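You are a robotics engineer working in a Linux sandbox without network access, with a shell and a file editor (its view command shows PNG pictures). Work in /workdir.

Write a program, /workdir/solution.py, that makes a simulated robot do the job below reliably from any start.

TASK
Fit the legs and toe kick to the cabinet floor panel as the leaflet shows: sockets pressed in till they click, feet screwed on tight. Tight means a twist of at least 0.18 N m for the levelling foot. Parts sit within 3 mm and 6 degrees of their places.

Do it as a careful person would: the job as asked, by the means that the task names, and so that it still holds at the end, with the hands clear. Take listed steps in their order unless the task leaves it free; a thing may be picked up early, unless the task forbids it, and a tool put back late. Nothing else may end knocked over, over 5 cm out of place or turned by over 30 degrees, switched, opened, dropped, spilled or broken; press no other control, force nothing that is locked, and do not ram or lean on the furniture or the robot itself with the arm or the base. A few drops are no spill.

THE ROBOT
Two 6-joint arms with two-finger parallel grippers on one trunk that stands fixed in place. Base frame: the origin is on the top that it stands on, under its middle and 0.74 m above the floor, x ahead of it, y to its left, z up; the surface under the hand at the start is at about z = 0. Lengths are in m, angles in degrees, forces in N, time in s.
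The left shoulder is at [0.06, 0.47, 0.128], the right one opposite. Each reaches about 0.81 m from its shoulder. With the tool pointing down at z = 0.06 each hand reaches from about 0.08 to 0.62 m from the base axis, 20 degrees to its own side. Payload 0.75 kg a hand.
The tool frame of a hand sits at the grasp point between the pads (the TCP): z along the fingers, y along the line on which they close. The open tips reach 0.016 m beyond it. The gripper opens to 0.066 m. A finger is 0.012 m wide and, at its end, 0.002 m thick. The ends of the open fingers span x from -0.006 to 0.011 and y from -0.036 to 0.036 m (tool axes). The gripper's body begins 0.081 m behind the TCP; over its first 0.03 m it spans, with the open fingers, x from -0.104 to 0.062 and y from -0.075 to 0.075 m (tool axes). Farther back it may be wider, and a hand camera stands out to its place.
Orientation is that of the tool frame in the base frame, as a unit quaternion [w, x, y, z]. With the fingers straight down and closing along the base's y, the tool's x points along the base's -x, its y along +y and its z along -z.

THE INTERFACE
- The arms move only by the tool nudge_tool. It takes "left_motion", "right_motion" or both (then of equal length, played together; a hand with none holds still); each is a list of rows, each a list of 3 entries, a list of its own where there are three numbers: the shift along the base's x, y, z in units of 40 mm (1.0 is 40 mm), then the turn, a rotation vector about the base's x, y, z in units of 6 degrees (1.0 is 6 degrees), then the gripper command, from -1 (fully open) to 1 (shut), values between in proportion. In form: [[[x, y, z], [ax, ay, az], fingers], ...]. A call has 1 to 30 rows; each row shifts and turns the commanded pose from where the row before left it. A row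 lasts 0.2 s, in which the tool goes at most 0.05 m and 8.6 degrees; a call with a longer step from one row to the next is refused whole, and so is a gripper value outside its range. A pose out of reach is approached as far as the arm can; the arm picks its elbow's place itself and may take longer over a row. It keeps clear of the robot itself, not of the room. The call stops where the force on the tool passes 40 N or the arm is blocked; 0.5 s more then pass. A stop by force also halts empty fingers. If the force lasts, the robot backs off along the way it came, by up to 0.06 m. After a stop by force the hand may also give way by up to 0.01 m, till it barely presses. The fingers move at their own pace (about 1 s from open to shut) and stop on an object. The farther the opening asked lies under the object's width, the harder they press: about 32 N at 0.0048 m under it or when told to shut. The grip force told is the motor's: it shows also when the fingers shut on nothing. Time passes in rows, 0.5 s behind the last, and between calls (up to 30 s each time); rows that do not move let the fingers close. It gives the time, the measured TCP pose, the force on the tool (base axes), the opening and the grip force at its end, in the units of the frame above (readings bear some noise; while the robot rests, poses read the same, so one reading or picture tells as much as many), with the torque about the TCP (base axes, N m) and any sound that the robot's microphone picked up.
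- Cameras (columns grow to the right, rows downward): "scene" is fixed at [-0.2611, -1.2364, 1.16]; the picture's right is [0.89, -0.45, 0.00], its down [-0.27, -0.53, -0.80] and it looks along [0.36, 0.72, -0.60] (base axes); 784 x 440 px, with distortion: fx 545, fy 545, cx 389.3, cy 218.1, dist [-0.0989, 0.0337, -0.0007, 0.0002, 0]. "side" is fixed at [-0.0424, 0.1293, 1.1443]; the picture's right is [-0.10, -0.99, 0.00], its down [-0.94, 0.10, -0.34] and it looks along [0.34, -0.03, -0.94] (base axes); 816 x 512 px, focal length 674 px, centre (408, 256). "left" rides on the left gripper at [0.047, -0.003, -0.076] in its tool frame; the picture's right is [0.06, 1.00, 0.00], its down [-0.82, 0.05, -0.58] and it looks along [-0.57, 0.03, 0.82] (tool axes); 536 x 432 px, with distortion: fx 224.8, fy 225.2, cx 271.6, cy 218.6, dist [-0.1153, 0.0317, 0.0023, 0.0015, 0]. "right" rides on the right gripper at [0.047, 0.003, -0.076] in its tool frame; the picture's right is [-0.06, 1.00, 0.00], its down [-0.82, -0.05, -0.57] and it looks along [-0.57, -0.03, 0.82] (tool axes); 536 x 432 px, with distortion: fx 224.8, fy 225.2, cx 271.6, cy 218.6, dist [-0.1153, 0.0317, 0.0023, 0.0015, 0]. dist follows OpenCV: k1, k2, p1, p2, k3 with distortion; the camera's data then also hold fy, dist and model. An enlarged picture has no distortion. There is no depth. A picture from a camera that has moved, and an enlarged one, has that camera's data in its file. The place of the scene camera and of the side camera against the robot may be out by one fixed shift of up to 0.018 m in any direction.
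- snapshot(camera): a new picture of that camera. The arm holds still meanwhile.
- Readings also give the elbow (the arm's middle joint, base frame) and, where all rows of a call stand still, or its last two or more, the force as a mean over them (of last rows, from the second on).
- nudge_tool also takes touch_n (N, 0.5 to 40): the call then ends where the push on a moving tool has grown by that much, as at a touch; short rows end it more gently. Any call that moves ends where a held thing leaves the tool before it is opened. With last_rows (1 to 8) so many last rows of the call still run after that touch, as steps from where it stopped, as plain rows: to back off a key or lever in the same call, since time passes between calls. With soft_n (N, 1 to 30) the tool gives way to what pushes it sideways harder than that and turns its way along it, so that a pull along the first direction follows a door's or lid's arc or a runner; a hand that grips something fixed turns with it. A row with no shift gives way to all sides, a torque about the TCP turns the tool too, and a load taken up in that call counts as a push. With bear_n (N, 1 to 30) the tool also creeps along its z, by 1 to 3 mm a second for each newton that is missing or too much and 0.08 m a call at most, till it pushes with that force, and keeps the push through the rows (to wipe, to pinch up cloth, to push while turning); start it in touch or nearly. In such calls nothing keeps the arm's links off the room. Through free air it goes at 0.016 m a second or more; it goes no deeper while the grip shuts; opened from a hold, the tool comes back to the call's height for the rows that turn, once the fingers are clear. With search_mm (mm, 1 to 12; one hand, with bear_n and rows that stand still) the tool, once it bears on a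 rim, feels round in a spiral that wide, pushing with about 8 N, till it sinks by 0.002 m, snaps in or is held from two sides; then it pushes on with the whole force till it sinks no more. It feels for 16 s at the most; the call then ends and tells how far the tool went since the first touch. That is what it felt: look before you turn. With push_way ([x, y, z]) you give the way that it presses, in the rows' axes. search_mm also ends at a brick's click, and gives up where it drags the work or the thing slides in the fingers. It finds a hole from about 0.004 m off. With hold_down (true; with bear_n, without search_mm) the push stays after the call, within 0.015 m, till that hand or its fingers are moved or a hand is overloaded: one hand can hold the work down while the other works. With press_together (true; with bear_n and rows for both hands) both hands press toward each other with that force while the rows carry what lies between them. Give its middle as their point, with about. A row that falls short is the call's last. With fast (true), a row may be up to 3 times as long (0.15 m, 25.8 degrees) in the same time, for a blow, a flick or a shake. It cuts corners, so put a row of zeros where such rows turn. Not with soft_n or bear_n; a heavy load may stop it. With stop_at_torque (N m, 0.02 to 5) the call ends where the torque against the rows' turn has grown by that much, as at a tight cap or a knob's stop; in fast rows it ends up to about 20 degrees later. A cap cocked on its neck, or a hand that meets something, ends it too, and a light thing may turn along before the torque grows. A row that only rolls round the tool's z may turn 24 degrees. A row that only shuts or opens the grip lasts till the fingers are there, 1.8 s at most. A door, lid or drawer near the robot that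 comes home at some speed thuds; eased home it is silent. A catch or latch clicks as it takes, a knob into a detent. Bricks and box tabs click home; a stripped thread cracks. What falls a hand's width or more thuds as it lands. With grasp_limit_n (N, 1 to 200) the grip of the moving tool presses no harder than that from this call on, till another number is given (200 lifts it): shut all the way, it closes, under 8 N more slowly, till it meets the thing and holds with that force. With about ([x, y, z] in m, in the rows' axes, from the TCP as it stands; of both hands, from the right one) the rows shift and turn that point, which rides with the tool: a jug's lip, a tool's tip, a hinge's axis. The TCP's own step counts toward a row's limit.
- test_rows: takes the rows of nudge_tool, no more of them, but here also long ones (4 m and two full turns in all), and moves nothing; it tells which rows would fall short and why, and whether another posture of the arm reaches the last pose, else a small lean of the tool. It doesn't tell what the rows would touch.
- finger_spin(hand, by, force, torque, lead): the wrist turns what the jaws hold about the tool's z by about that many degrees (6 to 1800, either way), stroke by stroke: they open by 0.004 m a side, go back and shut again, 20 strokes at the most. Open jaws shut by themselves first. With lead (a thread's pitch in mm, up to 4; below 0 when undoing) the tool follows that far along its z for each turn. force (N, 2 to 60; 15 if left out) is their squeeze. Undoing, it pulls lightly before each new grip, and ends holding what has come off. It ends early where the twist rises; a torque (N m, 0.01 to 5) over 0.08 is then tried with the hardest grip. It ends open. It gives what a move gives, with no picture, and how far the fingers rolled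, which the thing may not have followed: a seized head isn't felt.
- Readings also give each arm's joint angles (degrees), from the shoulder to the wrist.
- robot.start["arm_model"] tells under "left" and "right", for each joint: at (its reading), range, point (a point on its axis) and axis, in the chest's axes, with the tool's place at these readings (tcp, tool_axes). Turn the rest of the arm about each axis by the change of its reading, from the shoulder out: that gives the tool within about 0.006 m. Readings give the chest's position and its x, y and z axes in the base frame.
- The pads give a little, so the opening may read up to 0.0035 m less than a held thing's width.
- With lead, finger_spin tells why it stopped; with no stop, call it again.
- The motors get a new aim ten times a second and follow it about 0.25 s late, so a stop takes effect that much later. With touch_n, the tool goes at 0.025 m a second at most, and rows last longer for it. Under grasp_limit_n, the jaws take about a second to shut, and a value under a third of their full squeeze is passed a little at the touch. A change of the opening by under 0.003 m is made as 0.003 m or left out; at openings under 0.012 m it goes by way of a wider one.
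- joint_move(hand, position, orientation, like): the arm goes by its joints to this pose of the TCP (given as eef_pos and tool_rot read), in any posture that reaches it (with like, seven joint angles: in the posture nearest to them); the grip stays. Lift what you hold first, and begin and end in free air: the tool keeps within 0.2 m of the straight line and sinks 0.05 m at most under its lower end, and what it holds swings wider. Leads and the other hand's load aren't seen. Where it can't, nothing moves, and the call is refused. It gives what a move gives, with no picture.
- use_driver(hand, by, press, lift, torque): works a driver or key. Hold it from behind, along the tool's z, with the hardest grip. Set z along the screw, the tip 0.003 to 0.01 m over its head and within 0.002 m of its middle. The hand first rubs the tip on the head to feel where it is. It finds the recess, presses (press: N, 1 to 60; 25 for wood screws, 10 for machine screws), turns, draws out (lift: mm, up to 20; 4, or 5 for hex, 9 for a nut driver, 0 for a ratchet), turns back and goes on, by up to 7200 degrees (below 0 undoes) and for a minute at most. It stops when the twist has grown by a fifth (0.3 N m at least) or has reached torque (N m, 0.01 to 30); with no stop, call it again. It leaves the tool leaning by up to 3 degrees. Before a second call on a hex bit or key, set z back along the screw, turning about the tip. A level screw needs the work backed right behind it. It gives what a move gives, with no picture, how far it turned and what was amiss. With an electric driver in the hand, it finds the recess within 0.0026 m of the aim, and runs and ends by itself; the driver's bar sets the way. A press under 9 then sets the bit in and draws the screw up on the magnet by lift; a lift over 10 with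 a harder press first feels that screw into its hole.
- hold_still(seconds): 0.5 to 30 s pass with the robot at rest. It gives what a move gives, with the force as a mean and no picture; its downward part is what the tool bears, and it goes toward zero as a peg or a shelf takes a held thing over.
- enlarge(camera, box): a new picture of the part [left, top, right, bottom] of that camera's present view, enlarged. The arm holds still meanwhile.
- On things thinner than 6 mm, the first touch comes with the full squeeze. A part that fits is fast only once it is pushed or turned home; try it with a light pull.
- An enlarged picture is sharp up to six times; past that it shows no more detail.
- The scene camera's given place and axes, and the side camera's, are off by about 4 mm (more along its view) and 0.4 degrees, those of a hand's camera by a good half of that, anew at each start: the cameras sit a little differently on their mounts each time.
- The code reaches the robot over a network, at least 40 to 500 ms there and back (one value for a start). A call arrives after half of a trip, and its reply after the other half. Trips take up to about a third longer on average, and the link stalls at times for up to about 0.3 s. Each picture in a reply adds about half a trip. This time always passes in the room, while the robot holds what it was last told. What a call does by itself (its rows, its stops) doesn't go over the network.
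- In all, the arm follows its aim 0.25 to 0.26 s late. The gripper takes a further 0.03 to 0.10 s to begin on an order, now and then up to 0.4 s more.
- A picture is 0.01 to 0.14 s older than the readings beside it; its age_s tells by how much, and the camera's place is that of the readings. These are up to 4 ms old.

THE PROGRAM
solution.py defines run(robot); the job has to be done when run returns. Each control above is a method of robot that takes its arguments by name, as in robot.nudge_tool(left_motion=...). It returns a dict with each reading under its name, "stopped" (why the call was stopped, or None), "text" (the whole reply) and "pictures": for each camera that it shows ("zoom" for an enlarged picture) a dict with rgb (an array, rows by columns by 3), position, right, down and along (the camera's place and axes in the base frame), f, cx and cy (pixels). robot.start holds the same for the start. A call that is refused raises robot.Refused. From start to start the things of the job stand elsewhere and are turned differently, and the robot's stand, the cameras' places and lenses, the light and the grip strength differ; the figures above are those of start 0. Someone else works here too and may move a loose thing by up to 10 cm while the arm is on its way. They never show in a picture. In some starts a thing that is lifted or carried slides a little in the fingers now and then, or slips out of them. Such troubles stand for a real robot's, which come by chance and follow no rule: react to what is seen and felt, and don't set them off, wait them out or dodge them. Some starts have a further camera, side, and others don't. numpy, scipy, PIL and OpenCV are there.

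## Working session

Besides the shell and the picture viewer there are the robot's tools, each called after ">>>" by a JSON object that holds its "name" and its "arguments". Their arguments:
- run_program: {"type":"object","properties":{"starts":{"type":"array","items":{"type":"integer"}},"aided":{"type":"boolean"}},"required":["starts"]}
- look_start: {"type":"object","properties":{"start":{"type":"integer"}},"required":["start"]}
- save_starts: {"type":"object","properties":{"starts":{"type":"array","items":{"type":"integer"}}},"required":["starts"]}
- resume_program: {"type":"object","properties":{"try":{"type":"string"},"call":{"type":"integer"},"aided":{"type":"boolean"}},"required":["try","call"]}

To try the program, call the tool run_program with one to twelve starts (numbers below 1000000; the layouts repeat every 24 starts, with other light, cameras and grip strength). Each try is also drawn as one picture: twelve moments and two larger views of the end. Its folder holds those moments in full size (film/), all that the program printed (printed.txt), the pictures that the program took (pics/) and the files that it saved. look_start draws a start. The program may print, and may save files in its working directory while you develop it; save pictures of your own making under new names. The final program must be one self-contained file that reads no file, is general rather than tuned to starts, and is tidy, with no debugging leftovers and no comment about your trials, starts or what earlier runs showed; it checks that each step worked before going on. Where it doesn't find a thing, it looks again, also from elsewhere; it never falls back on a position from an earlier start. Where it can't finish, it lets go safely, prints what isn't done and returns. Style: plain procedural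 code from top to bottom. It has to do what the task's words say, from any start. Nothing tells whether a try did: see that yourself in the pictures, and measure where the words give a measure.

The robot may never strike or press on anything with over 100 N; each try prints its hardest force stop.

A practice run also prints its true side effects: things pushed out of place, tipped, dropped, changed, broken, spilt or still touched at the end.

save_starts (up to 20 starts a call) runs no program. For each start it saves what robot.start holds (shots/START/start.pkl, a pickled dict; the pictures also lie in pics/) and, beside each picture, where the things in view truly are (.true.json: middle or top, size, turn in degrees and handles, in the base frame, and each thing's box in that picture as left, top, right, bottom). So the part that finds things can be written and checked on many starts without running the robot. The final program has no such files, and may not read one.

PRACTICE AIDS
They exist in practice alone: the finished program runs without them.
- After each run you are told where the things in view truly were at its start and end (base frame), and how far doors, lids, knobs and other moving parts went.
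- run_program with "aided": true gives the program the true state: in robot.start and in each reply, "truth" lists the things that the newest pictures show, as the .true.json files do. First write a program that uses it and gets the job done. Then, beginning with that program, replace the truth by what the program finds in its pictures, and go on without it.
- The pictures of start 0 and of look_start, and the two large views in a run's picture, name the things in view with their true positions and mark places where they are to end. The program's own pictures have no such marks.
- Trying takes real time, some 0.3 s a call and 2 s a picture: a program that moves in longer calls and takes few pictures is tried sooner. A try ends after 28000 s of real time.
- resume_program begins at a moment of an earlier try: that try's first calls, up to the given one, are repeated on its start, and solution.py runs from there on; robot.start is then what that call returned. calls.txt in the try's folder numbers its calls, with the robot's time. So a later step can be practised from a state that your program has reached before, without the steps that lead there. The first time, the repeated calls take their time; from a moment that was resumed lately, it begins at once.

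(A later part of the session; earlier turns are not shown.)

```bash
cd /workdir; cat src/00_head.py src/10_geometry.py src/20_shapes.py src/30_parts.py src/40_fit.py
```

```text
"""Fits sockets, legs, clips, toe kick and feet to a cabinet floor panel, guided by the hand cameras."""

from functools import cache

import cv2
import numpy as np
from numpy.linalg import inv, norm
from scipy.optimize import least_squares
from scipy.spatial import ConvexHull
from scipy.spatial.transform import Rotation

MM = 0.001
DEG = np.pi / 180
UP = np.array([0.0, 0.0, 1.0])
FAINT_EDGE = 0.008


# ---------------------------------------------------------------- poses (4 x 4 matrices, metres)

def rotation(vector):
    return cv2.Rodrigues(np.asarray(vector, float))[0]


def pose(position=(0, 0, 0), yaw=0.0, matrix=None):
    result = np.eye(4)
    result[:3, :3] = rotation([0, 0, yaw]) if matrix is None else matrix
    result[:3, 3] = position
    return result


def apply(frame, points):
    return np.asarray(points, float) @ frame[:3, :3].T + frame[:3, 3]


def difference(to, start):
    """Shift and rotation vector, in base axes, that lead from one pose to another."""
    turn = Rotation.from_matrix(to[:3, :3] @ start[:3, :3].T).as_rotvec()
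    return np.r_[to[:3, 3] - start[:3, 3], turn]


def displaced(frame, step):
    return pose(frame[:3, 3] + step[:3], matrix=rotation(step[3:]) @ frame[:3, :3])


def raised(frame, height):
    return pose([0, 0, height]) @ frame


def turned(frame, vector, about):
    """The pose rotated by a rotation vector about a point of the base frame."""
    matrix = rotation(vector)
    return pose(about - matrix @ about, matrix=matrix) @ frame


def yaw_of(frame):
    return np.arctan2(frame[1, 0] - frame[0, 1], frame[0, 0] + frame[1, 1])


def tilt_of(frame):
    return np.arccos(min(1.0, abs(frame[2, 2])))


def levelled(frame, height=None):
    x, y, z = frame[:3, 3]
    return pose([x, y, z if height is None else height], yaw_of(frame))


def wrapped(angle, period=2 * np.pi):
    return (angle + period / 2) % period - period / 2


def spacing(one, other):
    return norm(one[:2, 3] - other[:2, 3])


# ---------------------------------------------------------------- shapes (given in millimetres)

def rectangle(width, depth, z, chamfer=0.0, centre=(0, 0)):
    x, y, c = width / 2, depth / 2, chamfer
    corners = [(x, -y), (x, y), (-x, y), (-x, -y)]
    if chamfer:
        corners = [(x, c - y), (x, y - c), (x - c, y), (c - x, y),
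                   (-x, y - c), (-x, c - y), (c - x, -y), (x - c, -y)]
    return np.c_[np.add(corners, centre), np.full(len(corners), z)] * MM


def circle(diameter, z, centre=(0, 0), sides=32):
    angles = np.arange(sides) * 2 * np.pi / sides
    return np.c_[diameter / 2 * np.c_[np.cos(angles), np.sin(angles)] + centre, np.full(sides, z)] * MM


def solid(*outlines):
    """The convex body round these outlines: its corners, faces and edges.

    An edge is (start, end, normals of its two faces, whether it shows between two visible faces).
    """
    hull = ConvexHull(np.concatenate(outlines))
    edges = []
    for i, neighbours in enumerate(hull.neighbors):
        for k, j in enumerate(neighbours):
            one, other = hull.equations[i, :3], hull.equations[j, :3]
            if i < j and one @ other < 0.9999:
                edges.append((*hull.points[np.delete(hull.simplices[i], k)], one, other, one @ other < 0.85))
    return {"corners": hull.points, "faces": np.unique(hull.equations.round(6), axis=0), "edges": edges}


def block(width, depth, bottom, top, chamfer=0.0, centre=(0, 0)):
    return solid(*(rectangle(width, depth, z, chamfer, centre) for z in (bottom, top)))


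def cylinder(diameter, bottom, top, centre=(0, 0), sides=32):
    return solid(*(circle(diameter, z, centre, sides) for z in (bottom, top)))


def opening(outline):
    """The edges of an opening in a face that looks up."""
    return [(a, b, UP, UP, True) for a, b in zip(outline, np.roll(outline, -1, axis=0))]


def shape(solids, openings=(), step=2.0):
    """Solids and sample points along their edges, about one step apart."""
    samples = []
    for a, b, one, other, sharp in [edge for body in solids for edge in body["edges"]] + list(openings):
        count = max(1, round(norm(b - a) / (step * MM)))
        for share in (np.arange(count) + 0.5) / count:
            samples.append(np.r_[a + share * (b - a), (b - a) / norm(b - a), one, other, sharp])
    return {"solids": solids, "samples": np.array(samples)}


def joined(members):
    """One shape made of several, each given with its pose."""
    solids, samples = [], []
    for model, frame in members:
        solids += [{"faces": body["faces"] @ inv(frame)} for body in model["solids"]]
        own = model["samples"]
        samples.append(np.c_[apply(frame, own[:, :3]), own[:, 3:12] @ np.kron(np.eye(3), frame[:3, :3].T), own[:, 12]])
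    return {"solids": solids, "samples": np.concatenate(samples)}


# ---------------------------------------------------------------- the things of the job

PANEL_TOP = 18 * MM
SITES = [(-125, 12), (125, 12), (-125, -98), (125, -98)]
HOLES = [(x + dx, y + dy) for x, y in SITES for dx in (-16, 16) for dy in (-16, 16)]
EYES = [(-125, -19.3), (125, -19.3)]

SHAPES = {
    "panel": shape([block(340, 280, 0, 18)],
                   [edge for hole in HOLES for edge in opening(circle(8.3, 18, hole, 12))], step=5),
    "socket": shape([solid(rectangle(56, 56, 9.5, 6), rectangle(56, 56, 14.5, 6), rectangle(54, 54, 15.5, 5.4)),
                     cylinder(52.6, 15.5, 35)], opening(rectangle(34, 34, 35))),
    "leg": shape([solid(rectangle(24, 24, 0, 1.2), rectangle(30, 30, 3, 3), rectangle(30, 30, 65, 3),
                        rectangle(28, 28, 66, 2.4)), solid(circle(25.7, 66), circle(25.7, 86), circle(23, 88))]),
    "clip": shape([block(40, 40, 0, 14), block(14, 24.5, 0, 7.3, centre=(0, 32.25)),
                   solid(circle(7.8, 7.3, (0, 38), 12), circle(7.8, 24, (0, 38), 12), circle(3, 30, (0, 38), 12))],
                  opening(rectangle(31, 31, 14))),
    "foot": shape([solid(circle(53, 25), circle(53, 35), circle(51, 36)), cylinder(35, 0, 25)]),
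    "board": shape([block(340, 16, 0, 92)] + [cylinder(17.8, 38, 53, eye, 16) for eye in EYES]
                   + [block(40, 1.5, 35, 54.5, centre=(x, -8.75)) for x, _ in EYES],
                   [edge for eye in EYES for edge in opening(circle(9.5, 53, eye, 12))], step=3),
    "leaflet": shape([solid(rectangle(160, 430, 0, centre=(80, 0)), rectangle(10, 430, 270, centre=(150, 0)))], step=20),
    "pole": shape([cylinder(120, 0, 45, sides=12), cylinder(76, 45, 600, sides=12)], step=20),
    "pedestal": shape([cylinder(210, 0, 25, sides=12), cylinder(185, 25, 110, sides=12),
                       cylinder(145, 110, 300, sides=12)], step=20),
}
PARTS = {"socket": 4, "leg": 4, "clip": 2, "board": 1, "foot": 4}
TURNS_ALIKE = {"socket": 4, "leg": 4, "clip": 1, "board": 1, "foot": 8}

# The ways to grip each part (mm and degrees): the spot between the fingertips, the width there, the opening to come
# with and the headings that the hand may have. A part is fitted in the first; the second gets it out of a tight corner.
ANY_HEADING = range(0, 360, 45)
GRIPS = {
    "socket": [((0, 0, 22), 52, 66, ANY_HEADING)],
    "leg": [((0, 0, 50), 30, 54, (0, 90, 180, 270)), ((0, 0, 73), 25.7, 44, ANY_HEADING)],
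    "clip": [((0, 0, 6), 40, 60, (90, 270)), ((0, 38, 17), 7.8, 28, ANY_HEADING)],
    "board": [((0, 0, 70), 16, 46, (0, 180))],
    "foot": [((0, 0, 27), 52, 66, ANY_HEADING)],
}

# For each part (mm and N): its height over the panel's top when it is pushed home; how far above that it may first
# touch, is guided, and may seem to be when it will go no deeper; how hard it is tried till it is guided and how hard
# it is pressed. A foot is screwed on from there.
FITS = {
    "socket": {"seat": -9, "touch": 9, "guided": 7.7, "slack": 1.2, "trial": 11, "force": 33},
    "leg": {"seat": 6, "touch": 20, "guided": 14, "slack": 2.5, "trial": 9, "force": 25},
    "clip": {"seat": 26, "touch": 68, "guided": 43, "slack": 2.5, "trial": 4, "force": 14},
    "board": {"seat": 0, "touch": 17.5, "guided": 9, "slack": 4, "trial": 4, "force": 14},
    "foot": {"seat": 81, "touch": 13, "guided": 10, "slack": 2.5, "trial": 4, "force": 8},
}
THREAD_PITCH = 3 * MM
THREAD_LENGTH = 9 * MM

HAND_BODY = [block(54, 152, -104, -73), block(56, 50, -138, -86, centre=(-85, 0)),
             block(26, 26, -100, -72, centre=(52, 0)), block(68, 68, -200, -104)]


def fingers(gap):
    """The two fingers in the tool's frame."""
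    inner = gap / MM / 2
    return [solid(rectangle(13, 2, 16, centre=(0, side * (inner + 1))),
                  *(rectangle(60, 22, z, centre=(0, side * (inner + 23))) for z in (-52, -80))) for side in (-1, 1)]


def corners_of(kind, frame):
    return apply(frame, np.concatenate([body["corners"] for body in SHAPES[kind]["solids"]]))


def of_kind(world, kind):
    return [thing for thing in world["things"] if thing["kind"] == kind]


def all_but(world, *spared):
    return [thing for thing in world["things"] if all(thing is not own for own in spared)]


def distance_to(points, things):
    """For each point about how far it is from the nearest of these things; below zero inside one."""
    nearest = np.full(len(points), np.inf)
    for thing in things:
        local = apply(inv(thing["pose"]), points)
        for body in SHAPES[thing["kind"]]["solids"]:
            nearest = np.minimum(nearest, (local @ body["faces"][:, :3].T + body["faces"][:, 3]).max(axis=1))
    return nearest


def over_panel(world, frame):
    return distance_to([[*frame[:2, 3], PANEL_TOP / 2]], [world["panel"]])[0] < 0


def nearest_turn(kind, frame, like):
    """Of the poses in which a part looks the same, the one that is turned most like another."""
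    turn = yaw_of(inv(like) @ frame)
    period = 2 * np.pi / TURNS_ALIKE[kind]
    return frame @ pose(yaw=(0 if kind == "foot" else wrapped(turn, period)) - turn)


def all_turns(kind, frame):
    return [frame @ pose(yaw=turn) for turn in np.linspace(0, 2 * np.pi, TURNS_ALIKE[kind], endpoint=False)]


def seat(world, kind, site):
    """The pose of a part that is pushed home at this site. The first two sites are those of the front legs."""
    x, y = (0, 69.3) if kind == "board" else SITES[site]
    return world["panel"]["pose"] @ pose([x * MM, y * MM, PANEL_TOP + FITS[kind]["seat"] * MM])


def free_sites(world, kind):
    return [site for site in range(PARTS[kind]) if all(thing["site"] != site for thing in of_kind(world, kind))]


def off_seat(world, thing, site):
    """The shift and turn by which a part is off its seat at this site."""
    return difference(thing["pose"], nearest_turn(thing["kind"], seat(world, thing["kind"], site), thing["pose"]))


def site_of(world, thing, tolerance=6.5 * MM):
    """The site at which a part has gone in, or None."""
    kind = thing["kind"]
    for site in range(PARTS[kind]):
        offset = off_seat(world, thing, site)
        shifts = corners_of(kind, thing["pose"]) - corners_of(kind, displaced(thing["pose"], -offset * [1, 1, 0, 0, 0, 1]))
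        if norm(shifts, axis=1).max() < tolerance and offset[2] < FITS[kind]["guided"] * MM and tilt_of(thing["pose"]) < 8 * DEG:
            return site
    return None


# ---------------------------------------------------------------- fitting shapes to pictures

def slopes_of(view):
    """The picture's gradients along its columns and its rows."""
    tone = cv2.GaussianBlur(np.sqrt(view["rgb"].astype(np.float32) / 255), (0, 0), 0.8)
    return [cv2.Sobel(tone, cv2.CV_32F, *axis, scale=1 / 8) for axis in ((1, 0), (0, 1))]


def project(view, points):
    """Pixels and depths of points of the base frame."""
    local = (points - view["camera"][:3, 3]) @ view["camera"][:3, :3]
    depth = np.maximum(local[..., 2], 1e-3)
    return local[..., :2] / depth[..., None] * view["f"] + view["centre"], depth


def on_plane(view, pixels, z):
    """The points at height z that these pixels show."""
    pixels = np.atleast_2d(pixels)
    rays = np.c_[(pixels - view["centre"]) / view["f"], np.ones(len(pixels))] @ view["camera"][:3, :3].T
    eye = view["camera"][:3, 3]
    return eye + rays * ((z - eye[2]) / np.minimum(rays[:, 2], -1e-3))[:, None]


def inside_picture(view, pixels, border=2):
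    height, width = view["rgb"].shape[:2]
    return np.all((pixels >= border) & (pixels <= [width - 1 - border, height - 1 - border]), axis=-1)


def hidden(points, eye, solids, frame, margin):
    """Which points the solids, placed at frame and grown by margin, hide from the eye."""
    points, eye = apply(inv(frame), points), apply(inv(frame), eye)
    result = np.zeros(len(points), bool)
    for body in solids:
        normals = body["faces"][:, :3]
        rate = (points - eye) @ normals.T
        share = (margin - body["faces"][:, 3] - normals @ eye) / np.where(rate == 0, 1e-12, rate)
        enter = np.where(rate < 0, share, 0).max(axis=1)
        result |= enter < np.minimum(np.where(rate >= 0, share, 1).min(axis=1), 1)
    return result


def visible_edges(view, model, frame, blockers=()):
    """The model's edge samples that the view shows: points and directions in the model's frame."""
    samples, eye = model["samples"], view["camera"][:3, 3]
    towards = apply(inv(frame), eye) - samples[:, :3]
    one, other = (np.sum(samples[:, k:k + 3] * towards, axis=1) > 0 for k in (6, 9))
    samples = samples[(one != other) | (one & (samples[:, 12] > 0))]
    samples = samples[inside_picture(view, project(view, apply(frame, samples[:, :3]))[0])]
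    for solids, place, margin in [(model["solids"], frame, -0.2 * MM), *view["blockers"], *blockers]:
        samples = samples[~hidden(apply(frame, samples[:, :3]), eye, solids, place, margin)]
    return samples[:, :6]


def on_outline(view, model, frame, samples):
    """Those samples behind which nothing more of the model lies, unless they are too few."""
    eye = view["camera"][:3, 3]
    beyond = eye + 3 * (apply(frame, samples[:, :3]) - eye)
    outer = ~hidden(beyond, eye, model["solids"], frame, -0.3 * MM)
    return samples[outer] if outer.sum() > 20 else samples


def edge_offsets(view, samples, frame, reach):
    """For each sample, the likeliest edge across it within reach (m).

    Gives the offsets (pixels), their trust (0 to 1) and how they change with the pose.
    """
    points = apply(frame, samples[:, :3])
    pixels, depth = project(view, points)
    along = project(view, points + samples[:, 3:] @ frame[:3, :3].T * 1e-4)[0] - pixels
    normals = along[:, ::-1] * [1, -1] / np.maximum(norm(along, axis=1), 1e-9)[:, None]
    width = np.clip(reach * view["f"] / depth, 1.5, 40)[:, None]
    steps = np.arange(-np.ceil(width.max()) - 1, np.ceil(width.max()) + 1.1, 0.5)
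    grid = (pixels[:, None] + steps[None, :, None] * normals[:, None]).astype(np.float32)
    gx, gy = (cv2.remap(slope, grid, None, cv2.INTER_LINEAR) for slope in view["slopes"])
    nx, ny = normals[:, 0, None, None], normals[:, 1, None, None]
    across, beside = norm(gx * nx + gy * ny, axis=2), norm(gx * ny - gy * nx, axis=2)
    middle = across[:, 1:-1]
    peak = (middle > across[:, :-2]) & (middle >= across[:, 2:]) & (np.abs(steps[1:-1]) <= width)
    strength = np.maximum(middle - 1.5 * beside[:, 1:-1], 0) ** 2
    trust = peak * strength / (strength + (FAINT_EDGE * max(1, reach / (1.5 * MM))) ** 2)
    best = np.argmax(trust * (1 - 0.6 * (steps[1:-1] / width) ** 2).clip(0), axis=1)
    rows = np.arange(len(samples))
    before, at, after = (across[rows, best + k] for k in range(3))
    offsets = steps[best + 1] + 0.25 * (before - after) / np.minimum(before - 2 * at + after, -1e-9)
    slant = np.sum(normals * (pixels - view["centre"]), axis=1) / view["f"]
    pull = np.c_[normals, -slant] @ view["camera"][:3, :3].T * (view["f"] / depth)[:, None]
    trust = trust[rows, best]
    return np.where(trust > 0, offsets, 0), trust, np.c_[pull, np.cross(points - frame[:3, 3], pull)], width[:, 0]


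def fit(views, model, guess, spread, reach, blockers=()):
    """Refine a pose by the edges in the views.

    spread: how far the guess may be out in x, y, z (m) and about them (rad); reach: how far to
    look for edges at first (m). Gives the pose and the share of its edges that were found.
    """
    views = [view | {"slopes": slopes_of(view)} for view in views]
    frame, prior, share = guess, np.diag(1 / np.square(spread)), 0.0
    for round_, span in enumerate(np.geomspace(reach, 0.4 * MM, 9)):
        if round_ % 3 == 0:
            shown = [(view, visible_edges(view, model, frame, blockers)) for view in views]
            shown = [(view, on_outline(view, model, frame, samples) if span > 3.5 * MM else samples)
                     for view, samples in shown if len(samples) > 8]
        if not shown:
            return guess, 0.0
        offsets, trust, slopes, width = (np.concatenate(column) for column in zip(
            *[edge_offsets(view, samples, frame, span) for view, samples in shown]))
        step, noise = np.zeros(6), np.maximum(width / 2.5, 0.5)
        for _ in range(4):
            weights = trust / (1 + ((offsets - slopes @ step) / noise) ** 2) ** 2 / (3 * noise) ** 2
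            information = prior + slopes.T @ (slopes * weights[:, None])
            step = np.linalg.solve(information, slopes.T @ (weights * offsets) + prior @ difference(guess, frame))
        frame = displaced(frame, step)
        share = np.mean(trust * (np.abs(offsets - slopes @ step) < 0.7 * width))
    return frame, share
```

```bash
cd /workdir; cat src/50_arm.py src/60_search.py src/62_find.py
```

```text
# ---------------------------------------------------------------- the arms

UPPER_ARM = np.array([0.05955, 0.0, 0.3])
FOREARM = 0.3
WRIST_TO_TOOL = 0.1998
LONGEST_REACH = 0.596
JOINT_RANGES = np.array([[-168, 168], [-97, 64], [25, 172], [-100, 100], [12, 119], [-167, 167]]) * DEG
JOINT_PLAY = np.array([0.3, 0.55, 0.38, 0.09, 0.07, 0.2]) * DEG
JOINT_STIFFNESS = np.array([100, 265, 227, 40, 45, 30])
JOINT_SAG = np.array([0, 2.1, 1.9, 3.0, 3.5, 0]) * DEG
WIDEST_GAP = 66 * MM


def pitch(angle):
    return pose(matrix=rotation([0, angle, 0]))


def forward(arm, joints):
    """The tool's pose at these six joint angles."""
    spin = -arm["side"]
    elbow = pose(arm["shoulder"], spin * joints[0]) @ pitch(joints[1]) @ pose(UPPER_ARM) @ pitch(joints[2])
    wrist = elbow @ pose(FOREARM * UP, spin * joints[3]) @ pitch(joints[4])
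    return wrist @ pose(WRIST_TO_TOOL * UP, spin * joints[5])


def levers(arm, joints, point=(0, 0, 0)):
    """How a point of the tool moves with each joint: one row for each."""
    spot = apply(forward(arm, joints), point)
    return np.array([apply(forward(arm, joints + 1e-4 * unit), point) - spot for unit in np.eye(6)]) / 1e-4


def wrist_of(tool):
    return tool[:3, 3] - WRIST_TO_TOOL * tool[:3, 2]


def wrist_angles(arm, joints, orientation):
    """The last three joint angles that, after the first three of these, give the tool this orientation."""
    spin = -arm["side"]
    rest = rotation([0, -joints[1] - joints[2], 0]) @ rotation([0, 0, -spin * joints[0]]) @ orientation
    return [spin * np.arctan2(rest[1, 2], rest[0, 2]), np.arccos(np.clip(rest[2, 2], -1, 1)),
            spin * np.arctan2(rest[2, 1], -rest[2, 0])]


def inverse(arm, tool):
    """The joint angles for this pose of the tool, elbow up; the arm stretches towards a pose out of reach."""
    x, y, z = wrist_of(tool) - arm["shoulder"]
    upper, kink = norm(UPPER_ARM), np.arctan2(UPPER_ARM[0], UPPER_ARM[2])
    bend = np.arccos(np.clip((x * x + y * y + z * z - upper ** 2 - FOREARM ** 2) / (2 * upper * FOREARM), -1, 1))
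    lean = np.arctan2(np.hypot(x, y), z) - np.arctan2(FOREARM * np.sin(bend), upper + FOREARM * np.cos(bend))
    joints = [-arm["side"] * np.arctan2(y, x), lean - kink, bend + kink]
    return np.r_[joints, wrist_angles(arm, joints, tool[:3, :3])]


def stretch_of(arm, tool):
    return norm(wrist_of(tool) - arm["shoulder"])


def in_reach(arm, tool):
    if stretch_of(arm, tool) > LONGEST_REACH:
        return False
    joints = inverse(arm, tool)
    return np.all((joints > JOINT_RANGES[:, 0]) & (joints < JOINT_RANGES[:, 1]))


def tool_down(position, yaw):
    """Fingers straight down, with the camera looking along the heading yaw."""
    return pose(position, yaw) @ pitch(np.pi)


def camera_pose(picture):
    axes = np.c_[picture["right"], picture["down"], picture["along"]]
    return pose(picture["position"], matrix=Rotation.from_matrix(axes).as_matrix())


def tool_reading(reply, name):
    turn = Rotation.from_quat(np.roll(reply[name + "_tool_rot"], -1))
    return pose(reply[name + "_eef_pos"], matrix=turn.as_matrix())


def make_arm(start, name, side):
    """An arm's state. The true joint angles are the readings plus the offsets, found by calibration."""
    lens = start["pictures"][name]
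    mount = inv(tool_reading(start, name)) @ camera_pose(lens)
    shoulder = np.array([0.06, 0.47 * side, 0.128])
    arm = {"name": name, "side": side, "given_shoulder": shoulder, "shoulder": shoulder, "given_mount": mount,
           "mount": mount, "offsets": np.zeros(6), "play": np.zeros(6), "opening": WIDEST_GAP, "load": None,
           "clicked": False, "lens": lens}
    note_readings(arm, start)
    return arm


def note_readings(arm, reply):
    """Take the joint angles from a reply, and refine them by the tool's position, which reads more finely."""
    name, nominal = arm["name"], arm | {"shoulder": arm["given_shoulder"]}
    joints = np.delete(reply[name + "_joint angles"], 2) * DEG
    slopes, miss = levers(nominal, joints), reply[name + "_eef_pos"] - forward(nominal, joints)[:3, 3]
    arm["readings"] = joints + slopes @ np.linalg.solve(slopes.T @ slopes + 0.15 ** 2 * np.eye(3), miss)
    arm["gap"] = reply[name + "_finger_gap"]


def joints_of(arm):
    return arm["readings"] + arm["offsets"]


def tool_of(arm):
    return forward(arm, joints_of(arm))


def command_for(arm, readings, play):
    """The commanded pose at which the joints rest at these readings: ahead by their play, and above by their sag."""
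    return forward(arm, readings + play + JOINT_SAG * levers(arm, readings, -0.11 * UP)[:, 2])


def row(arm, step=np.zeros(6)):
    fingers = 1 - 2 * arm["opening"] / WIDEST_GAP
    return [(step[:3] / (40 * MM)).tolist(), (step[3:] / (6 * DEG)).tolist(), float(fingers)]


def nudge(robot, arm, rows, **options):
    reply = robot.nudge_tool(**{arm["name"] + "_motion": rows}, **options)
    note_readings(arm, reply)
    arm["clicked"] |= "snap" in reply["text"]
    if reply["stopped"]:
        arm["play"] = np.zeros(6)
    return reply


def rows_along(arm, path, pace=1.0):
    """Rows that lead through these joint angles. Each joint is led ahead by its play, so that it follows at once."""
    rows, joints = [], joints_of(arm)
    command = command_for(arm, arm["readings"], arm["play"])
    for goal in path:
        whole = difference(forward(arm, goal), forward(arm, joints))
        count = int(max(norm(whole[:3]) / (36 * MM), np.abs(goal - joints).max() / (8.2 * DEG)) / pace) + 1
        moving = np.abs(goal - joints) > np.maximum(JOINT_PLAY / 8, 0.02 * DEG)
        arm["play"] = np.where(moving, np.sign(goal - joints) * JOINT_PLAY, arm["play"])
        for between in np.linspace(joints, goal, count + 1)[1:]:
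            following = command_for(arm, between - arm["offsets"], arm["play"])
            step = difference(following, command)
            parts = int(max(norm(step[:3]) / (49 * MM), norm(step[3:]) / (8.5 * DEG)) / max(pace, 1)) + 1
            rows += [row(arm, step / parts)] * parts
            command = following
        joints = goal
    return rows


def move(robot, arm, path, pace=1.0, rest=1, **options):
    """Lead the arm through a list of joint angles. Gives the last reply, which tells whether it was stopped."""
    if pace > 1:
        options["fast"] = True
    # Where a joint moves little, what it falls short by shows its play; not so while a nearly straight elbow swings.
    telling = (np.abs(path[-1] - joints_of(arm)) < 1.5 * DEG) | [True, False, False, False, False, False]
    telling[1] &= telling[2] or min(path[-1][2], joints_of(arm)[2]) > 55 * DEG
    q0, p0 = joints_of(arm), arm["play"]  #dbg
    rows = rows_along(arm, path, pace) + [row(arm)] * rest
    for first in range(0, len(rows), 30):
        reply = nudge(robot, arm, rows[first:first + 30], **options)
        if reply["stopped"]:
            return reply
    MOVES.append((SPY.n, arm["name"], q0, p0, list(path), arm["play"], joints_of(arm), reply[arm["name"] + "_ft_force"], arm["load"] is not None))  #dbg
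    arm["play"] = np.clip(arm["play"] + telling * (path[-1] - joints_of(arm)), -JOINT_PLAY, JOINT_PLAY)
    return reply


def line(arm, start, goal):
    """Joint angles along the straight line from one pose of the tool to another."""
    step = difference(goal, start)
    count = int(max(norm(step[:3]) / (18 * MM), norm(step[3:]) / (6 * DEG))) + 1
    return [inverse(arm, displaced(start, step * share)) for share in np.linspace(0, 1, count + 1)[1:]]


def go_straight(robot, arm, goal, rest=1):
    """Tells whether the tool got there unhindered."""
    return not move(robot, arm, line(arm, tool_of(arm), goal), 0.6, rest)["stopped"]


def swung(arm, joints, goal, point):
    """These joint angles with the wrist, which has the least play, swung so that a point of the tool is where the goal
    has it. Also gives the angle of that swing."""
    spot = apply(goal, point)
    planned, actual = wrist_of(goal) - spot, wrist_of(forward(arm, joints)) - spot
    swing = np.cross(planned, actual) / norm(planned) / norm(actual)
    return np.r_[joints[:3], wrist_angles(arm, joints, rotation(swing) @ goal[:3, :3])], norm(swing)


def settle(robot, arm, goal, point, tolerance):
    """Bring the tool to the goal so that a point that rides with it is within the tolerance, seen from above."""
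    before = np.full(3, np.inf)
    for _ in range(6):
        tool = tool_of(arm)
        miss, turn = apply(goal, point) - apply(tool, point), difference(goal, tool)[3:]
        log('    settle', miss / MM, turn / DEG, arm["play"] / DEG)  #dbg
        log('    short:', [l for l in SPY.last["text"].split("\n") if 'short' in l]) if norm(miss) > 12 * MM else None  #dbg
        level, upright = abs(miss[2]) < 2 * MM, norm(turn[:2]) < 1.2 * DEG and abs(turn[2]) < 0.6 * DEG
        hindered = norm(miss) > 18 * MM or norm(miss) > 6 * MM and norm(miss - before) < 1 * MM
        if hindered or level and upright and norm(miss[:2]) < tolerance:
            break
        before = miss
        joints, swing = swung(arm, joints_of(arm), goal, point)
        if move(robot, arm, [joints if level and swing < 0.9 * DEG else inverse(arm, goal)], rest=2)["stopped"]:
            return False
    return norm(apply(goal, point) - apply(tool_of(arm), point)) < 4 * MM


def urge(robot, arm, change):
    """Change the motors' aims by these angles. What the joints don't follow stays in their play, as a push."""
    aim = arm["readings"] + arm["play"]
    step = difference(*(command_for(arm, arm["readings"], arm["play"] + more) for more in (change, 0)))
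    parts = int(max(norm(step[:3]) / (20 * MM), norm(step[3:]) / (4 * DEG))) + 1
    reply = nudge(robot, arm, [row(arm, step / parts)] * parts + [row(arm)] * 2)
    if not reply["stopped"]:
        arm["play"] = aim + change - arm["readings"]
    return reply


def set_fingers(robot, arm, opening):
    arm["opening"] = opening
    return nudge(robot, arm, [row(arm)])


def look(robot, arm, around=None):
    """A view from the arm's camera: all of it, or enlarged round some points of the base frame."""
    lens = arm["lens"]
    size = np.array(lens["rgb"].shape[1::-1])
    low, high = np.zeros(2), size
    if around is not None:
        local = apply(inv(tool_of(arm) @ arm["mount"]), around)
        flat = np.clip(local[:, :2] / np.maximum(local[:, 2:], 0.01), -1.5, 1.5)
        pixels = flat * (1 + lens["dist"][0] * np.minimum(np.sum(flat ** 2, axis=1), 1))[:, None] * lens["f"]
        half = size * np.clip(np.max(np.ptp(pixels, axis=0) / size) / 2 + 0.04, 0.1, 0.5)
        middle = np.clip((pixels.min(axis=0) + pixels.max(axis=0)) / 2 + [lens["cx"], lens["cy"]], half, size - half)
        low, high = middle - half, middle + half
    picture = robot.enlarge(camera=arm["name"], box=[int(edge) for edge in (*low, *high)])["pictures"]["zoom"]
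    arm["readings"] = inverse(arm | {"shoulder": arm["given_shoulder"]}, camera_pose(picture) @ inv(arm["given_mount"]))
    return aligned({"rgb": picture["rgb"], "f": picture["f"], "centre": np.array([picture["cx"], picture["cy"]]),
                    "arm": arm, "readings": arm["readings"], "fingers": fingers(arm["gap"])})


def aligned(view):
    """The view with its camera and the fingers in it placed by the arm's present calibration."""
    arm = view["arm"]
    tool = forward(arm, view["readings"] + arm["offsets"])
    return view | {"camera": tool @ arm["mount"], "blockers": [(view["fingers"], tool, 2 * MM)]}


# ---------------------------------------------------------------- searching the table

CELL = 3 * MM
GRID = np.stack(np.meshgrid(np.arange(-0.06, 0.76, CELL), np.arange(-0.75, 0.81, CELL), indexing="ij"), axis=-1)
WHITE, PLAIN, GREY, DARK, ORANGE, EDGE = range(6)


def along(outline, count):
    """So many points on each side of an outline."""
    shares = (np.arange(count) + 0.5) / count
    return np.concatenate([outline + share * (np.roll(outline, -1, axis=0) - outline) for share in shares])


def lined_up(start, end, count):
    return np.linspace(start, end, count) * MM


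# For each kind: the range of turns to try, and probes as (points at one height, look, whether it is to show there).
ROUND_PROBES = [(circle(width, 32, sides=12), DARK, width < 52) for width in (30, 46, 62, 84)]
PROBES = {
    "panel": (180 * DEG, [(along(rectangle(310, 250, 18), 5), WHITE, True),
                          (along(rectangle(370, 310, 18), 5), WHITE, False)]),
    "leaflet": (15 * DEG, [(along(rectangle(80, 405, 10, centre=(52, 0)), 7), PLAIN, True),
                           (along(rectangle(104, 435, 10, centre=(50, 0)), 7), PLAIN, False)]),
    "socket": (0, ROUND_PROBES),
    "foot": (0, ROUND_PROBES),
    "leg": (0, [(circle(14, z, sides=4), GREY, True) for z in (10, 50, 80)]
            + [(circle(width, z, sides=8), GREY, False) for width, z in ((50, 32), (38, 80))]),
    "clip": (360 * DEG, [(along(rectangle(35, 35, 10), 2), ORANGE, True), (rectangle(12, 12, 10), ORANGE, False),
                         (lined_up((0, 26, 10), (0, 40, 10), 3), ORANGE, True)]),
    "board": (180 * DEG, [(lined_up((-165, y, 92), (165, y, 92), 16), EDGE, y != 0) for y in (-8, 0, 0, 8)]
              + [(lined_up((-x, 0, 92), (x, 0, 92), 2), EDGE, x == 170) for x in (160, 170)]),
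}


def looks_of(view):
    """Masks of the pixels that are white, colourless, grey, dark, orange or on an edge, and of those beside the fingers.

    Colours are judged against the wood of the table.
    """
    tone = np.log(cv2.GaussianBlur(view["rgb"].astype(np.float32), (0, 0), 0.7) + 6)
    warmth, redness, light = tone[..., 0] - tone[..., 2], tone[..., 0] - tone[..., 1], tone[..., 1]
    height, width = light.shape
    pixels = np.stack(np.meshgrid(np.arange(1.5, width, 4), np.arange(1.5, height, 4)), axis=-1)
    free = ~hidden(on_plane(view, pixels.reshape(-1, 2), 0), view["camera"][:3, 3], *view["blockers"][0])
    free = cv2.resize(free.reshape(pixels.shape[:2]).astype(np.float32), (width, height)) > 0.9
    lit = free & (light >= np.percentile(light[free], 25))
    wood = lit & (warmth > np.percentile(warmth[lit], 90) - 0.2)
    plain = warmth < np.median(warmth[wood]) - 0.22
    white = plain & (tone[..., 2] > np.median(tone[..., 2][wood]) + 0.15)
    grey = plain & (light < np.median(light[wood]))
    dark = (light < np.median(light[wood]) - 0.6) & (warmth < np.median(warmth[wood]))
    orange = (redness > np.median(redness[wood]) + 0.28) & ~plain
    slope = sum(np.sum(slope ** 2, axis=2) for slope in slopes_of(view))
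    edge = slope / (slope + (2 * FAINT_EDGE) ** 2)
    return (np.dstack([white, plain, grey, dark, orange, edge, free]) * free[..., None] * 255).astype(np.uint8)


def evidence(views, z):
    """For each cell of the grid at height z, the share of the views that show each look there. Steep views count most."""
    points = np.dstack([GRID, np.full(GRID.shape[:2], z)])
    total = np.zeros((*GRID.shape[:2], 7), np.float32)
    for view in views:
        if "looks" not in view:
            view["looks"] = looks_of(view)
        rays = points - view["camera"][:3, 3]
        weight = (rays[..., 2] ** 2 / np.sum(rays ** 2, axis=2)) ** 2
        pixels = project(view, points)[0].astype(np.float32)
        total += cv2.remap(view["looks"], pixels, None, cv2.INTER_LINEAR) * weight[..., None]
    return total[..., :6] / (total[..., 6:] + 5)


def candidates(views, kind, count, maps, base=0.0, allowed=True):
    """The likeliest poses of a thing that stands at height base, with their scores. maps keeps the evidence."""
    turns, probes = PROBES[kind]
    reach = max(norm(points[:, :2], axis=1).max() for points, _, _ in probes)
    border, layers = int(reach / CELL) + 1, []
    for points, look_, wanted in probes:
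        z = round(base + points[0, 2], 3)
        if z not in maps:
            maps[z] = evidence(views, z)
        layer = np.pad(maps[z][..., look_], border)
        layers.append((layer if wanted else 1 - layer) / len(points) / len(probes))
    rows, columns = GRID.shape[:2]
    best, best_yaw = np.zeros((2, rows, columns))
    for yaw in np.linspace(-turns / 2, turns / 2, int(turns * reach / CELL) + 1):
        score = np.zeros((rows, columns), np.float32)
        for (points, _, _), layer in zip(probes, layers):
            for i, j in np.round(apply(pose(yaw=yaw), points)[:, :2] / CELL).astype(int) + border:
                score += layer[i:i + rows, j:j + columns]
        best_yaw[score > best] = yaw
        best = np.maximum(best, score * allowed)
    found = []
    for _ in range(count):
        cell = np.unravel_index(best.argmax(), best.shape)
        found.append((pose([*GRID[cell], base], best_yaw[cell]), best[cell]))
        best[norm(GRID - GRID[cell], axis=2) < 35 * MM] = 0
    return found


# How far a guess may be out, in x, y, z and about them.
STANDING = [6 * MM, 6 * MM, 2 * MM, 0.3 * DEG, 0.3 * DEG, 12 * DEG]
RELEASED = [3 * MM] * 3 + [DEG, DEG, 3 * DEG]
HELD = [3 * MM] * 3 + [2 * DEG] * 3
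SLID = [5 * MM] * 3 + [6 * DEG] * 3

SHIFTS = np.array([[0, 0, 0], [4, 0, 0], [-4, 0, 0], [0, 4, 0], [0, -4, 0]]) * MM
OTHER_TURNS = {"socket": (0, 30, 60), "leg": (0, 30, 60)}
LEAST_SCORE = {"socket": 0.76, "foot": 0.76, "leg": 0.74, "clip": 0.78, "board": 0.68}
USUAL_SHARE = {"socket": 0.7, "foot": 0.8, "leg": 0.62, "clip": 0.62, "board": 0.62}
GOOD_CLOSE_SHARE = {"socket": 0.68, "foot": 0.62, "leg": 0.65, "clip": 0.78, "board": 0.6}
LEAST_CLOSE_SHARE = {"socket": 0.45, "foot": 0.43, "leg": 0.43, "clip": 0.47, "board": 0.33}
LEAST_QUALITY = 0.53
RACK_HEIGHT = 10 * MM


def best_views(views, kind, frame):
    """The few views that show most of a thing, from near and from above."""
    def merit(view):
        eye = view["camera"][:3, 3]
        shown = inside_picture(view, project(view, corners)[0]) & ~hidden(corners, eye, *view["blockers"][0])
        return shown.mean() ** 3 * (eye[2] - frame[2, 3]) / norm(eye - frame[:3, 3]) ** 2

    corners = corners_of(kind, frame)
    merits = np.array([merit(view) for view in views])
    return [views[i] for i in np.argsort(-merits)[:3] if merits[i] > 0.4 * merits.max()]


def eyes_seen(view, frame):
    """By how many the dark ones outnumber the light ones among the points at which a board so placed shows its eyes."""
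    def tones(points):
        pixels = project(view, points)[0]
        columns, rows = np.round(pixels[inside_picture(view, pixels)]).astype(int).T
        return view["rgb"][rows, columns, 0]

    points = apply(frame, np.concatenate([circle(13, 46, eye, 8) for eye in EYES]))
    for blocker in [(SHAPES["board"]["solids"][:1], frame, MM), *view["blockers"]]:
        points = points[~hidden(points, view["camera"][:3, 3], *blocker)]
    wood = tones(apply(frame, lined_up((-160, 0, 92), (160, 0, 92), 20)))
    return np.sum(np.where(tones(points) < 0.38 * np.median(wood), 1, -1)) if len(wood) else 0


def examine(views, kind, guess, spread=STANDING, blockers=()):
    """Fit a standing part near the guess. Gives its pose and its quality: how well it fits, 1 being as usual."""
    views = [view | {"blockers": [*view["blockers"], *blockers]} for view in best_views(views, kind, guess)]
    fits = [fit(views, SHAPES[kind], guess @ pose(yaw=turn * DEG), spread, 7 * MM) for turn in OTHER_TURNS.get(kind, (0,))]
    frame, share = max(fits, key=lambda result: result[1])
    twin = frame @ pose(yaw=np.pi)
    if kind == "board" and sum(eyes_seen(view, twin) - eyes_seen(view, frame) for view in views) > 0:
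        frame, share = fit(views, SHAPES[kind], twin, spread, 4 * MM)
    return frame, share / USUAL_SHARE[kind]


def fit_close(view, kind, guess, spread, others, wider):
    """A part's pose in a close view, or None. If it fits poorly at the guess, the others are tried with a wider spread."""
    fits = [fit([view], SHAPES[kind], guess, spread, spread[0] + MM)]
    if fits[0][1] < GOOD_CLOSE_SHARE[kind]:
        fits += [fit([view], SHAPES[kind], other, wider, wider[0] + MM) for other in others]
    frame, share = max(fits, key=lambda result: result[1] + 0.04 * (result is fits[0]))
    log('  ' + ('load' if spread is HELD else 'left' if spread is RELEASED else 'seen'), kind, round(share, 2), rel(nearest_turn(kind, frame, guess), guess), round(fits[0][1], 2), truth_near(frame, kind) or '')  #dbg
    save(view, [(SHAPES[kind], frame)], 'close') if len(fits) > 1 else None  #dbg
    return nearest_turn(kind, frame, guess) if share > LEAST_CLOSE_SHARE[kind] else None


def missing(world):
    return [kind for kind, total in PARTS.items() if len(of_kind(world, kind)) < total]


def add_part(world, kind, frame):
    """Add a part to the world, unless that place is taken or none of its kind is missing."""
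    thing = {"kind": kind, "pose": frame, "done": False}
    thing["site"] = site_of(world, thing)
    others = all_but(world, world["panel"])
    apart = distance_to(corners_of(kind, frame), others).min() > -3 * MM
    apart &= all(spacing(frame, other["pose"]) > 25 * MM for other in others)
    if kind in missing(world) and (apart if thing["site"] is None else thing["site"] in free_sites(world, kind)):
        world["things"].append(thing)


def find_parts(world, views):
    """Add those missing parts that the views show to the world. Gives the spots that deserve a closer look."""
    cells = np.c_[GRID.reshape(-1, 2), np.full(GRID[..., 0].size, 9 * MM)]
    to_panel = distance_to(cells, [world["panel"]]).reshape(GRID.shape[:2])
    vacant = distance_to(cells + 15 * MM * UP, world["things"]).reshape(GRID.shape[:2]) > 5 * MM
    vacant &= np.any([norm(GRID - arm["shoulder"][:2], axis=2) < 0.72 for arm in world["arms"]], axis=0)
    maps, found = {}, []
    for kind in missing(world):
        grounds = [(0.0, to_panel > 0), (PANEL_TOP, to_panel < 0)] + [(RACK_HEIGHT, to_panel > 0)] * (kind == "board")
        for base, ground in grounds:
            for guess, score in candidates(views, kind, 2 * PARTS[kind] + 1, maps, base, vacant & ground):
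                if score > LEAST_SCORE[kind]:
                    found.append((*examine(views, kind, guess), kind))
        if kind == world["step"]:
            for place in [seat(world, kind, site) for site in free_sites(world, kind)]:
                found.append((*examine(views, kind, place, STANDING, blockers_near(world, place)), kind))
    found.sort(key=lambda result: -result[1])
    for frame, quality, kind in found:
        if quality > LEAST_QUALITY:
            add_part(world, kind, frame)
    log('  found', [(kind, round(quality, 2), frame[:3, 3].round(3).tolist()) for frame, quality, kind in found[:22]], 'missing', missing(world))  #dbg
    return [frame[:3, 3] for frame, _, kind in found
            if kind in missing(world) and distance_to([frame[:3, 3] + 25 * MM * UP], world["things"])[0] > 5 * MM]
```

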